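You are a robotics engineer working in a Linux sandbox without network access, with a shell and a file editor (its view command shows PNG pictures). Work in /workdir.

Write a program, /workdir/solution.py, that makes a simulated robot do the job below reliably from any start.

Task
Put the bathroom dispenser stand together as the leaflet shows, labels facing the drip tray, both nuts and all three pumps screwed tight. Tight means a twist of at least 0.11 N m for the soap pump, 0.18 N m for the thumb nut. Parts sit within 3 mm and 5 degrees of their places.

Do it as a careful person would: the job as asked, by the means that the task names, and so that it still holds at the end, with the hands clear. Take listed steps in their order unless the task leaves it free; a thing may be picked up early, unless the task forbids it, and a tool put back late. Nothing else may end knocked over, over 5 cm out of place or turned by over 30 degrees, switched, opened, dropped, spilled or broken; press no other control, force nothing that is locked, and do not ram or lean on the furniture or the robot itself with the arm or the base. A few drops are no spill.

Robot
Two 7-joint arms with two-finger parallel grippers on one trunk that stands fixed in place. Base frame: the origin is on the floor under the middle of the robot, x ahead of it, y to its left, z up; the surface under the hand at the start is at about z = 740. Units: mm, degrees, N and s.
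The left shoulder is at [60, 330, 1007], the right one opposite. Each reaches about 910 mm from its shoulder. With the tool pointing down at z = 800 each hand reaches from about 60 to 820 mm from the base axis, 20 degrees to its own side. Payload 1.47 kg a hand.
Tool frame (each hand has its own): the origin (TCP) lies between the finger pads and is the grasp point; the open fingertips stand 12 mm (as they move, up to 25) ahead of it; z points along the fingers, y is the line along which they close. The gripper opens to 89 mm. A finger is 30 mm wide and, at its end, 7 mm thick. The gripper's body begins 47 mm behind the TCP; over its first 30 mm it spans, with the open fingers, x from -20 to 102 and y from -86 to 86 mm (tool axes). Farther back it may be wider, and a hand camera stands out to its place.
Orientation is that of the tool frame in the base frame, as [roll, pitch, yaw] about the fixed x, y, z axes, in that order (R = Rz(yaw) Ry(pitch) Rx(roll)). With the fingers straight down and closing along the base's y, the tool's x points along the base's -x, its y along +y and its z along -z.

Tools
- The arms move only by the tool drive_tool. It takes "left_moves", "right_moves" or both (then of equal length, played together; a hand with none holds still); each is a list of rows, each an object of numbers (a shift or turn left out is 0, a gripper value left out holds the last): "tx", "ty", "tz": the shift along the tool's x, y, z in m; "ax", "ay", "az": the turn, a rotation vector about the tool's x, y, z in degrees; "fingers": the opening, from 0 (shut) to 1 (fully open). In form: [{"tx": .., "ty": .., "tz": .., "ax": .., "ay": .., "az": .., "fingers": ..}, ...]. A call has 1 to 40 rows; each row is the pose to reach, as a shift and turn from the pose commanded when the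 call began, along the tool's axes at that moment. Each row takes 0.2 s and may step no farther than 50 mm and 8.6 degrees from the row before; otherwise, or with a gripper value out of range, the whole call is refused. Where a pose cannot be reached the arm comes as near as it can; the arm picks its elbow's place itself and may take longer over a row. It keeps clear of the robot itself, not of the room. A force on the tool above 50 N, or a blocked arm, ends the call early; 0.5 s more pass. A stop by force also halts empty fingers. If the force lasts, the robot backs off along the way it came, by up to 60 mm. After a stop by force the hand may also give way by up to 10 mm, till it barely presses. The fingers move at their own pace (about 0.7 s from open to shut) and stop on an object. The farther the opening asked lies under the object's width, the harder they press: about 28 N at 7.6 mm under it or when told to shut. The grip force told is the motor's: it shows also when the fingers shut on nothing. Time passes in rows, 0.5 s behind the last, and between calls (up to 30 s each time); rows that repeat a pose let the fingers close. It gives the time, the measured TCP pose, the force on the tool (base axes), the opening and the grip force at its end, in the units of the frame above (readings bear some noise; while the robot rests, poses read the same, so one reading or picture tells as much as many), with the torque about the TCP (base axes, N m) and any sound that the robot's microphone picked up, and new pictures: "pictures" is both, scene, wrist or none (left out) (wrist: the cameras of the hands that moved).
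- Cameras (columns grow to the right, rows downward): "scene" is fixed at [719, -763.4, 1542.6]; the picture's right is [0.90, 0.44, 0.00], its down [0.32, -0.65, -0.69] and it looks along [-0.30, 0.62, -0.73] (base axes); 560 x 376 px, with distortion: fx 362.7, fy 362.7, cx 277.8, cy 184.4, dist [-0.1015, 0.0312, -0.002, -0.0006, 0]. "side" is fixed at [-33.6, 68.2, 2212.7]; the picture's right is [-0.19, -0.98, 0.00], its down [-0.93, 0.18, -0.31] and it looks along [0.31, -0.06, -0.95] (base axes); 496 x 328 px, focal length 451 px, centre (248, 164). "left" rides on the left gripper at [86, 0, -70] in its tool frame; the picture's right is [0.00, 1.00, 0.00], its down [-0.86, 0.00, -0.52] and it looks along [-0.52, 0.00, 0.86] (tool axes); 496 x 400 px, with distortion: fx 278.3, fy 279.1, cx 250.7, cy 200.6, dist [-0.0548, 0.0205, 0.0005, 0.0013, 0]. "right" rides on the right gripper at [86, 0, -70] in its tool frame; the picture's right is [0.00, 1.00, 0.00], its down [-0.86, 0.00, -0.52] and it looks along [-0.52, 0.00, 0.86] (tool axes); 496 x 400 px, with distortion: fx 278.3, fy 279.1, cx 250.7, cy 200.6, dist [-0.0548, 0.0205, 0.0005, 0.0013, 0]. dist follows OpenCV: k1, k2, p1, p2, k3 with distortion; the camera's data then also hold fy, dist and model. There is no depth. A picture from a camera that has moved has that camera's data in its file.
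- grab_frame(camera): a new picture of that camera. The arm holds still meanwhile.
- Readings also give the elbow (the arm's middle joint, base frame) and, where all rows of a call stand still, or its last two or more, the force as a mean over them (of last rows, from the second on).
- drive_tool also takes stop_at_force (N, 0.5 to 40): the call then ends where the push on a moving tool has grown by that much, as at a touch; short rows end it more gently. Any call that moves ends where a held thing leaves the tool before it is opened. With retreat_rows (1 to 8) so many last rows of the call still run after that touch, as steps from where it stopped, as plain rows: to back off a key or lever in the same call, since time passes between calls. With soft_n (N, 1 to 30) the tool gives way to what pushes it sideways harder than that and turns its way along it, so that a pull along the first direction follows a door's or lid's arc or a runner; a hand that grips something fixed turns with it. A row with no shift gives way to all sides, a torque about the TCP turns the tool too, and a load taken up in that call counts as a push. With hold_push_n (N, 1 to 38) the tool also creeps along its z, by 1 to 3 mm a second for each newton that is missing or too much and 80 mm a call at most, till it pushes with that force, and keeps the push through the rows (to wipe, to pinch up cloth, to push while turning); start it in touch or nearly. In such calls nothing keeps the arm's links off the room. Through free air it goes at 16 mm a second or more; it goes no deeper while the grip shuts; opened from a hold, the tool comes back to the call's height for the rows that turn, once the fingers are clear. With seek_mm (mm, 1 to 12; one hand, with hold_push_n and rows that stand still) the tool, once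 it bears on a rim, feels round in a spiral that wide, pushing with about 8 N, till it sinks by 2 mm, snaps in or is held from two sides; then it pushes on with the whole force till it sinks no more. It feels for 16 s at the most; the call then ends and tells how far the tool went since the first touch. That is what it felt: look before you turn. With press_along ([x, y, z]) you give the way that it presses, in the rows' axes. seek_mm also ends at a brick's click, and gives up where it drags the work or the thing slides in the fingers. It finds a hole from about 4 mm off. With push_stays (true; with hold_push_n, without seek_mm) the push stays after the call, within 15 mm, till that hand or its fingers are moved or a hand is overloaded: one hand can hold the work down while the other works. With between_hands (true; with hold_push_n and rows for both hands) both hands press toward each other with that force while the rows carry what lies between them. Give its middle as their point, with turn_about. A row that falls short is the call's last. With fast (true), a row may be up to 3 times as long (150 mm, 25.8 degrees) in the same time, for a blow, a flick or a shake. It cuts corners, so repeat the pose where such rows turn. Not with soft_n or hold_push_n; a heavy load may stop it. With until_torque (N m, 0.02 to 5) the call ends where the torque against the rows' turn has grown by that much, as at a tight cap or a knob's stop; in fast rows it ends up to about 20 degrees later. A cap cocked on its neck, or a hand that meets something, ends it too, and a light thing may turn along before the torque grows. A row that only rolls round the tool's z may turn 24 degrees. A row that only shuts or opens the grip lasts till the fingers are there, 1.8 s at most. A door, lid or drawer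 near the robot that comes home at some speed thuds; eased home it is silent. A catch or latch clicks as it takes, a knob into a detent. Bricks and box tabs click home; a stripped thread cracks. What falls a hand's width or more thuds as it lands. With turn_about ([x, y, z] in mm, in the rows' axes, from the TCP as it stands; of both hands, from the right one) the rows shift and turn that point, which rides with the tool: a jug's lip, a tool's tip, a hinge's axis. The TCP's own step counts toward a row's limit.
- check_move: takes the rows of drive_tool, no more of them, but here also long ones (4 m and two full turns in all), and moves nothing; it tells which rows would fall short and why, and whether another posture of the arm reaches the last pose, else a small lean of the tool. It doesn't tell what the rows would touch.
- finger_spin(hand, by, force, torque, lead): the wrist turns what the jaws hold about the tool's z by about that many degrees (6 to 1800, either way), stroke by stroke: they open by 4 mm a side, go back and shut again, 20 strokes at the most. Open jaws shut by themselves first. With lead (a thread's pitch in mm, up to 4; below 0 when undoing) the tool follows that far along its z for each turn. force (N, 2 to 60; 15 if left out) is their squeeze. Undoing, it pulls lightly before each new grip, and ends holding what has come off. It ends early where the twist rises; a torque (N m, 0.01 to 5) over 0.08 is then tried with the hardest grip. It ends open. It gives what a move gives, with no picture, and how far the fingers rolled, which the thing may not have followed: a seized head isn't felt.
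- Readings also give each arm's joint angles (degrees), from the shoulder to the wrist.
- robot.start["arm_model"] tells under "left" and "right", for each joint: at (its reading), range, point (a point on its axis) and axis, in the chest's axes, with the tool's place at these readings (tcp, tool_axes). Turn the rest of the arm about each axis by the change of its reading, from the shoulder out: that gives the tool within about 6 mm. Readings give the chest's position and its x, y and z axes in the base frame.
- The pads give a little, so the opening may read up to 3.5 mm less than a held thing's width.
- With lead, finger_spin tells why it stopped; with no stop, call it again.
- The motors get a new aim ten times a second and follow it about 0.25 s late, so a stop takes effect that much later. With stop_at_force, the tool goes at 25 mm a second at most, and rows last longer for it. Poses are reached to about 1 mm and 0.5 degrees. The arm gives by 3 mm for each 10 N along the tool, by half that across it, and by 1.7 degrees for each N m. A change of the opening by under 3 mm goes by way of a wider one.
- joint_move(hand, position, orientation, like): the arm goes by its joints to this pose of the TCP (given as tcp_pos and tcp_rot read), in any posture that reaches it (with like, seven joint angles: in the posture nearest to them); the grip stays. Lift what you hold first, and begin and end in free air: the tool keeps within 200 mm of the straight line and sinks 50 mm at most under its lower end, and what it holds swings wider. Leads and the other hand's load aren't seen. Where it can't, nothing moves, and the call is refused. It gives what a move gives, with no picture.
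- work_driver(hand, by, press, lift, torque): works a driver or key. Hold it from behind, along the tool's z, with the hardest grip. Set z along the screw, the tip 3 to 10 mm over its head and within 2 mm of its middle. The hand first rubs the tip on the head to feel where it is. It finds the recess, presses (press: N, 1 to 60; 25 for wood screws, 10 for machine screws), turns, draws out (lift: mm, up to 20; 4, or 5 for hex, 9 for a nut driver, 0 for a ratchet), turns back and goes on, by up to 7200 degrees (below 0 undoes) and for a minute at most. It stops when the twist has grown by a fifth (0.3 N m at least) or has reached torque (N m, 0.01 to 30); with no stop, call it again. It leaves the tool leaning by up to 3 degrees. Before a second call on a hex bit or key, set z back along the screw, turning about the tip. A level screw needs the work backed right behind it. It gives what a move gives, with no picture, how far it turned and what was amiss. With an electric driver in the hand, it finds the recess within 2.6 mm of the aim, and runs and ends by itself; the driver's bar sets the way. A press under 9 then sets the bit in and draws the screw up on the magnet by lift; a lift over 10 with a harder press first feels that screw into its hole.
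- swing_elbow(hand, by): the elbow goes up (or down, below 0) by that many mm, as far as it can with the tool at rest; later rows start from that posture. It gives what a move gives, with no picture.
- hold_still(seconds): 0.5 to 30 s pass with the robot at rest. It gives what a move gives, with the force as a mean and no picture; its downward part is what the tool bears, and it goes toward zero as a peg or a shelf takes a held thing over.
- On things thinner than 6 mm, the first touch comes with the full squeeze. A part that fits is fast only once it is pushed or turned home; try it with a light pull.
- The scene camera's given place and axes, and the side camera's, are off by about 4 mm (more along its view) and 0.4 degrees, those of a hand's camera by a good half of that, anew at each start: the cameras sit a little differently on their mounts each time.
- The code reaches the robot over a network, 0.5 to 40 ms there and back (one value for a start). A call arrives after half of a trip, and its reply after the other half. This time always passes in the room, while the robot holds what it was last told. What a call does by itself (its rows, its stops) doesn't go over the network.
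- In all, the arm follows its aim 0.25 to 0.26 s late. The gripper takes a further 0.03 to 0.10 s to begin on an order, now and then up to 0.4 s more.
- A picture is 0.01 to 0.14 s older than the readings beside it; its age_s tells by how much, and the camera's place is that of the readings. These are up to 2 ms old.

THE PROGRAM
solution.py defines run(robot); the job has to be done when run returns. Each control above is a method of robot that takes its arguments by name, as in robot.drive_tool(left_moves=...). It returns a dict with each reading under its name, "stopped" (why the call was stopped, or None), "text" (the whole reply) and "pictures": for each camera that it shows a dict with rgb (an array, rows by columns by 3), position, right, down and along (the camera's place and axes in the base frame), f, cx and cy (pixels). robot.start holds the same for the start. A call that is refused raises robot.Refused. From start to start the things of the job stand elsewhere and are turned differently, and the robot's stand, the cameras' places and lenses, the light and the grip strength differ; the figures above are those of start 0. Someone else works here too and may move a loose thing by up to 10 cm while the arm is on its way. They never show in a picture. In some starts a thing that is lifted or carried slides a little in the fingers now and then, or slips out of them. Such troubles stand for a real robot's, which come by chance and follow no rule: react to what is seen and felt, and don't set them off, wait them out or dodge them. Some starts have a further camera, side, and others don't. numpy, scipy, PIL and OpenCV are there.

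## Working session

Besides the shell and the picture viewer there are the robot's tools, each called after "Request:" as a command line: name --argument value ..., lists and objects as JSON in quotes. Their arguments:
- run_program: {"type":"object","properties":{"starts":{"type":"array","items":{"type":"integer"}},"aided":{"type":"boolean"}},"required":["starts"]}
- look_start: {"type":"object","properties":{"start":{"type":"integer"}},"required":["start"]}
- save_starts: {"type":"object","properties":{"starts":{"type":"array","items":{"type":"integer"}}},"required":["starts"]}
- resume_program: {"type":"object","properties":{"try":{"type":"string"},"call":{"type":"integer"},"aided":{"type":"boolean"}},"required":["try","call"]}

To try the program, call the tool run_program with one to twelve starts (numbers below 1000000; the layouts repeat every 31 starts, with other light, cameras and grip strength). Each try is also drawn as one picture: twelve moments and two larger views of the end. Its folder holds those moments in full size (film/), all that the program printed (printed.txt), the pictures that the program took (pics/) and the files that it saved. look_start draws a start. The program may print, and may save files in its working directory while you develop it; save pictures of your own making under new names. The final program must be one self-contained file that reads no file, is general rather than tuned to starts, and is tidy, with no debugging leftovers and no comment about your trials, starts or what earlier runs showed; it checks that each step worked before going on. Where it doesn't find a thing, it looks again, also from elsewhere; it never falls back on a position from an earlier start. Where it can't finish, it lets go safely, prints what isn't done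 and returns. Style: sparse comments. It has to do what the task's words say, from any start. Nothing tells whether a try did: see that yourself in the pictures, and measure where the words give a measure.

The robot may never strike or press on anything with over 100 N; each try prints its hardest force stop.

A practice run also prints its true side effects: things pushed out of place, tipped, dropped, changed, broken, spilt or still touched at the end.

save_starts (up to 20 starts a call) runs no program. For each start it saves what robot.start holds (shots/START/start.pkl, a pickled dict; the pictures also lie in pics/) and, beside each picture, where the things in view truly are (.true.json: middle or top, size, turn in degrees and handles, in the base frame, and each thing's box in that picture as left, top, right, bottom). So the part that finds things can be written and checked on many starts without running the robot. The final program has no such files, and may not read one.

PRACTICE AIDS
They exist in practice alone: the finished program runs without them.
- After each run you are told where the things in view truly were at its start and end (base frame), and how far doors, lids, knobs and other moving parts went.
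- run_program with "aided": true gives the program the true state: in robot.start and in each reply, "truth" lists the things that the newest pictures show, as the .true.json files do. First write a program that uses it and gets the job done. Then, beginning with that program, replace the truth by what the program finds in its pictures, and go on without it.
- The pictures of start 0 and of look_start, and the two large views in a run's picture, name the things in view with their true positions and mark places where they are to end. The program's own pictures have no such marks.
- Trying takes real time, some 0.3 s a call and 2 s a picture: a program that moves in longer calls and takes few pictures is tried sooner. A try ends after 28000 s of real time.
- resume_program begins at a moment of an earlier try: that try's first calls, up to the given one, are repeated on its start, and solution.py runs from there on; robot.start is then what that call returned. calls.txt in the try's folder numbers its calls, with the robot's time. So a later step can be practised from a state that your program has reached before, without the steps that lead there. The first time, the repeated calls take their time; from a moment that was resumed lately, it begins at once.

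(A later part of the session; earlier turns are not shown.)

Request:
run_program --starts '[2043,2018,2026,2016,2017]'

```text
start 2043: the program ran to its end; ended at 1008 s after 624 calls; force stops 0; side effects: none; picture: runs/052_start2043/film.png
truly, at the start (base frame, mm): dispenser stand middle [638.0, 4.0, 803.0], turned -89.0 degrees; shampoo bottle middle [484.0, 16.0, 798.0], turned -93.0 degrees; conditioner bottle middle [473.0, 333.0, 798.0], turned -25.0 degrees; body wash bottle middle [793.0, 97.0, 798.0], turned -65.0 degrees; lock bar middle [574.0, 323.0, 757.0], turned -104.0 degrees; drip tray middle [422.0, -298.0, 748.0], turned -90.0 degrees; soap pump middle [516.0, -145.0, 758.0], turned -170.0 degrees; soap pump middle [501.0, -254.0, 758.0], turned -46.0 degrees; soap pump middle [648.0, -213.0, 758.0], turned 58.0 degrees; thumb nut middle [746.0, 21.0, 749.0], turned -73.0 degrees; thumb nut middle [502.0, -345.0, 749.0], turned 43.0 degrees; bar rest middle [574.0, 323.0, 747.0], turned -104.0 degrees; pump holder middle [708.0, -350.0, 779.0], turned -78.0 degrees
truly, at the end (base frame, mm): dispenser stand middle [638.0, 4.0, 803.0], turned -89.0 degrees; shampoo bottle middle [659.0, 75.0, 810.0], turned -89.0 degrees; conditioner bottle middle [660.0, 5.0, 810.0], turned -89.0 degrees; body wash bottle middle [661.0, -65.0, 810.0], turned -89.0 degrees; lock bar middle [660.0, 4.0, 851.0], turned -89.0 degrees; drip tray middle [607.0, 3.0, 760.0], turned -89.0 degrees; soap pump middle [649.0, 74.0, 845.0], turned -89.0 degrees; soap pump middle [651.0, -65.0, 845.0], turned -89.0 degrees; soap pump middle [650.0, 4.0, 845.0], turned -89.0 degrees; thumb nut middle [658.0, 131.0, 863.0], turned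 -96.0 degrees; thumb nut middle [662.0, -121.0, 863.0], turned -7.0 degrees

start 2018: the program ran to its end; ended at 1077 s after 681 calls; force stops 0; side effects: none; picture: runs/052_start2018/film.png
truly, at the start (base frame, mm): dispenser stand middle [614.0, 59.0, 803.0], turned -87.0 degrees; shampoo bottle middle [593.0, 261.0, 798.0], turned -12.0 degrees; conditioner bottle middle [449.0, 213.0, 798.0], turned 42.0 degrees; body wash bottle middle [454.0, 87.0, 798.0], turned -162.0 degrees; lock bar middle [655.0, 413.0, 757.0], turned -91.0 degrees; drip tray middle [520.0, -320.0, 748.0], turned -99.0 degrees; soap pump middle [804.0, 244.0, 759.0], turned -91.0 degrees; soap pump middle [714.0, -19.0, 758.0], turned 77.0 degrees; soap pump middle [574.0, -379.0, 752.0], turned -7.0 degrees; thumb nut middle [498.0, -24.0, 749.0], turned 34.0 degrees; thumb nut middle [817.0, -226.0, 749.0], turned -93.0 degrees
truly, at the end (base frame, mm): dispenser stand middle [614.0, 59.0, 803.0], turned -87.0 degrees; shampoo bottle middle [632.0, 129.0, 810.0], turned -87.0 degrees; conditioner bottle middle [636.0, 60.0, 810.0], turned -88.0 degrees; body wash bottle middle [640.0, -10.0, 810.0], turned -87.0 degrees; lock bar middle [635.0, 59.0, 851.0], turned -87.0 degrees; drip tray middle [583.0, 57.0, 760.0], turned -87.0 degrees; soap pump middle [622.0, 129.0, 845.0], turned -88.0 degrees; soap pump middle [626.0, 59.0, 845.0], turned -86.0 degrees; soap pump middle [629.0, -11.0, 845.0], turned -86.0 degrees; thumb nut middle [630.0, 186.0, 863.0], turned 1.0 degrees; thumb nut middle [642.0, -66.0, 863.0], turned -143.0 degrees

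start 2026: the program ran to its end; ended at 1636 s after 851 calls; force stops 0; side effects: none; picture: runs/052_start2026/film.png
truly, at the start (base frame, mm): dispenser stand middle [554.0, 41.0, 803.0], turned -87.0 degrees; shampoo bottle middle [445.0, 422.0, 798.0], turned 143.0 degrees; conditioner bottle middle [715.0, 311.0, 798.0], turned -69.0 degrees; body wash bottle middle [531.0, 289.0, 798.0], turned 77.0 degrees; lock bar middle [615.0, 409.0, 757.0], turned -96.0 degrees; drip tray middle [429.0, -4.0, 748.0], turned 87.0 degrees; soap pump middle [621.0, -54.0, 763.0], turned 140.0 degrees; soap pump middle [402.0, -57.0, 755.0], turned 20.0 degrees; soap pump middle [388.0, -259.0, 758.0], turned -15.0 degrees; thumb nut middle [705.0, 66.0, 749.0], turned 130.0 degrees; thumb nut middle [554.0, -234.0, 749.0], turned 61.0 degrees; pump holder middle [632.0, -260.0, 779.0], turned -90.0 degrees
truly, at the end (base frame, mm): dispenser stand middle [554.0, 41.0, 803.0], turned -87.0 degrees; shampoo bottle middle [572.0, 112.0, 810.0], turned -87.0 degrees; conditioner bottle middle [576.0, 42.0, 810.0], turned -87.0 degrees; body wash bottle middle [579.0, -28.0, 810.0], turned -87.0 degrees; lock bar middle [575.0, 41.0, 851.0], turned -87.0 degrees; drip tray middle [523.0, 39.0, 760.0], turned 93.0 degrees; soap pump middle [562.0, 111.0, 845.0], turned -86.0 degrees; soap pump middle [566.0, 41.0, 845.0], turned -84.0 degrees; soap pump middle [569.0, -29.0, 845.0], turned -84.0 degrees; thumb nut middle [569.0, 168.0, 863.0], turned 110.0 degrees; thumb nut middle [583.0, -84.0, 863.0], turned 41.0 degrees
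the soap pump cannot be taken

start 2016: the program ran to its end; ended at 1049 s after 660 calls; force stops 0; side effects: none; picture: runs/052_start2016/film.png
truly, at the start (base frame, mm): dispenser stand middle [722.0, 34.0, 803.0], turned 163.0 degrees; shampoo bottle middle [584.0, 392.0, 798.0], turned -153.0 degrees; conditioner bottle middle [699.0, 199.0, 798.0], turned -147.0 degrees; body wash bottle middle [550.0, 490.0, 798.0], turned 172.0 degrees; lock bar middle [758.0, 431.0, 757.0], turned -112.0 degrees; drip tray middle [536.0, -177.0, 748.0], turned -91.0 degrees; soap pump middle [505.0, -120.0, 754.0], turned -63.0 degrees; soap pump middle [653.0, -71.0, 758.0], turned 36.0 degrees; soap pump middle [501.0, -267.0, 752.0], turned 26.0 degrees; thumb nut middle [658.0, -197.0, 749.0], turned 9.0 degrees; thumb nut middle [466.0, -163.0, 749.0], turned -171.0 degrees
truly, at the end (base frame, mm): dispenser stand middle [572.0, 68.0, 803.0], turned 136.0 degrees; shampoo bottle middle [608.0, 5.0, 810.0], turned 136.0 degrees; conditioner bottle middle [556.0, 52.0, 810.0], turned 136.0 degrees; body wash bottle middle [506.0, 100.0, 810.0], turned 136.0 degrees; lock bar middle [557.0, 54.0, 851.0], turned -44.0 degrees; drip tray middle [592.0, 91.0, 760.0], turned -44.0 degrees; soap pump middle [563.0, 59.0, 845.0], turned 135.0 degrees; soap pump middle [615.0, 12.0, 845.0], turned 135.0 degrees; soap pump middle [513.0, 108.0, 845.0], turned 137.0 degrees; thumb nut middle [647.0, -35.0, 863.0], turned 2.0 degrees; thumb nut middle [466.0, 140.0, 863.0], turned -120.0 degrees

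start 2017: the program ran to its end; ended at 1203 s after 778 calls; force stops 0; side effects: none; picture: runs/052_start2017/film.png
truly, at the start (base frame, mm): dispenser stand middle [609.0, -46.0, 803.0], turned -93.0 degrees; shampoo bottle middle [398.0, 188.0, 798.0], turned 101.0 degrees; conditioner bottle middle [668.0, 229.0, 798.0], turned -105.0 degrees; body wash bottle middle [352.0, 274.0, 798.0], turned -5.0 degrees; lock bar middle [519.0, 255.0, 757.0], turned -70.0 degrees; drip tray middle [426.0, -419.0, 748.0], turned 13.0 degrees; soap pump middle [595.0, -267.0, 759.0], turned -120.0 degrees; soap pump middle [288.0, -275.0, 758.0], turned 69.0 degrees; soap pump middle [560.0, -423.0, 762.0], turned -53.0 degrees; thumb nut middle [388.0, -91.0, 749.0], turned 1.0 degrees; thumb nut middle [736.0, -118.0, 749.0], turned -138.0 degrees; bar rest middle [519.0, 255.0, 747.0], turned -70.0 degrees
truly, at the end (base frame, mm): dispenser stand middle [609.0, -46.0, 803.0], turned -93.0 degrees; shampoo bottle middle [635.0, 22.0, 810.0], turned -93.0 degrees; conditioner bottle middle [631.0, -47.0, 810.0], turned -93.0 degrees; body wash bottle middle [627.0, -117.0, 810.0], turned -93.0 degrees; lock bar middle [630.0, -47.0, 851.0], turned -93.0 degrees; drip tray middle [578.0, -45.0, 760.0], turned 87.0 degrees; soap pump middle [625.0, 23.0, 845.0], turned -92.0 degrees; soap pump middle [617.0, -117.0, 845.0], turned -93.0 degrees; soap pump middle [621.0, -47.0, 845.0], turned -93.0 degrees; thumb nut middle [625.0, -173.0, 863.0], turned -83.0 degrees; thumb nut middle [636.0, 79.0, 863.0], turned -160.0 degrees
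```

```bash
cd /workdir; cmp solution.py runs/052_start2043/solution.py && echo "final file = tested file"; timeout 20 python3 - <<'EOF'
import math
# stand; three bottles; bar; tray; three pumps; two nuts
D={2010:[(570,75,96),(555,4,95),(548,73,96),(542,143,96),(549,73,-85),(600,78,-84),(552,144,96),(565,5,96),(558,74,97),(536,199),(561,-52)],
2011:[(584,-9,115),(594,-81,115),(564,-17,118),(534,45,115),(565,-18,-65),(611,5,-65),(573,-13,114),(603,-77,117),(543,50,119),(618,-132),(510,96)],
2013:[(479,-104,-85),(495,-32,-85),(501,-101,-86),(507,-172,-83),(501,-102,-85),(449,-107,-85),(485,-33,-84),(490,-102,-84),(497,-173,-87),(490,24),(513,-227)],
2014:[(560,56,5),(488,73,4),(558,78,5),(627,84,4),(557,78,-176),(562,26,5),(628,74,5),(559,68,5),(489,63,5),(432,68),(683,88)],
2043:[(638,4,-89),(659,75,-89),(660,5,-89),(661,-65,-89),(660,4,-89),(607,3,-89),(649,74,-89),(651,-65,-89),(650,4,-89),(658,131),(662,-121)],
2018:[(614,59,-87),(632,129,-87),(636,60,-88),(640,-10,-87),(635,59,-87),(583,57,-87),(622,129,-88),(626,59,-86),(629,-11,-86),(630,186),(642,-66)],
2026:[(554,41,-87),(572,112,-87),(576,42,-87),(579,-28,-87),(575,41,-87),(523,39,93),(562,111,-86),(566,41,-84),(569,-29,-84),(569,168),(583,-84)],
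2016:[(572,68,136),(608,5,136),(556,52,136),(506,100,136),(557,54,-44),(592,91,-44),(563,59,135),(615,12,135),(513,108,137),(647,-35),(466,140)],
2017:[(609,-46,-93),(635,22,-93),(631,-47,-93),(627,-117,-93),(630,-47,-93),(578,-45,87),(625,23,-92),(617,-117,-93),(621,-47,-93),(625,-173),(636,79)]}
G=[[(-70,22)],[(0,22)],[(70,22)],[(0,22)],[(0,-31)]]+[[(x,12) for x in(-70,0,70)]]*3+[[(-126,22),(126,22)]]*2
for n,(s,*P) in D.items():
    c,si=math.cos(math.radians(s[2])),math.sin(math.radians(s[2])); e=a=0
    for i,(p,g) in enumerate(zip(P,G)):
        dx,dy=p[0]-s[0],p[1]-s[1]; e=max(e,min(math.dist((c*dx+si*dy,-si*dx+c*dy),q) for q in g))
        if len(p)>2: m=180 if i in(3,4) else 360; a=max(a,abs((p[2]-s[2]+m/2)%m-m/2))
    print(n,round(e,1),'mm',a,'deg')
EOF
```

```text
final file = tested file
2010 1.4 mm 1.0 deg
2011 1.4 mm 4.0 deg
2013 1.3 mm 2.0 deg
2014 1.2 mm 1.0 deg
2043 0.8 mm 0 deg
2018 1.5 mm 1.0 deg
2026 1.5 mm 3.0 deg
2016 1.8 mm 1.0 deg
2017 1.6 mm 1.0 deg
```

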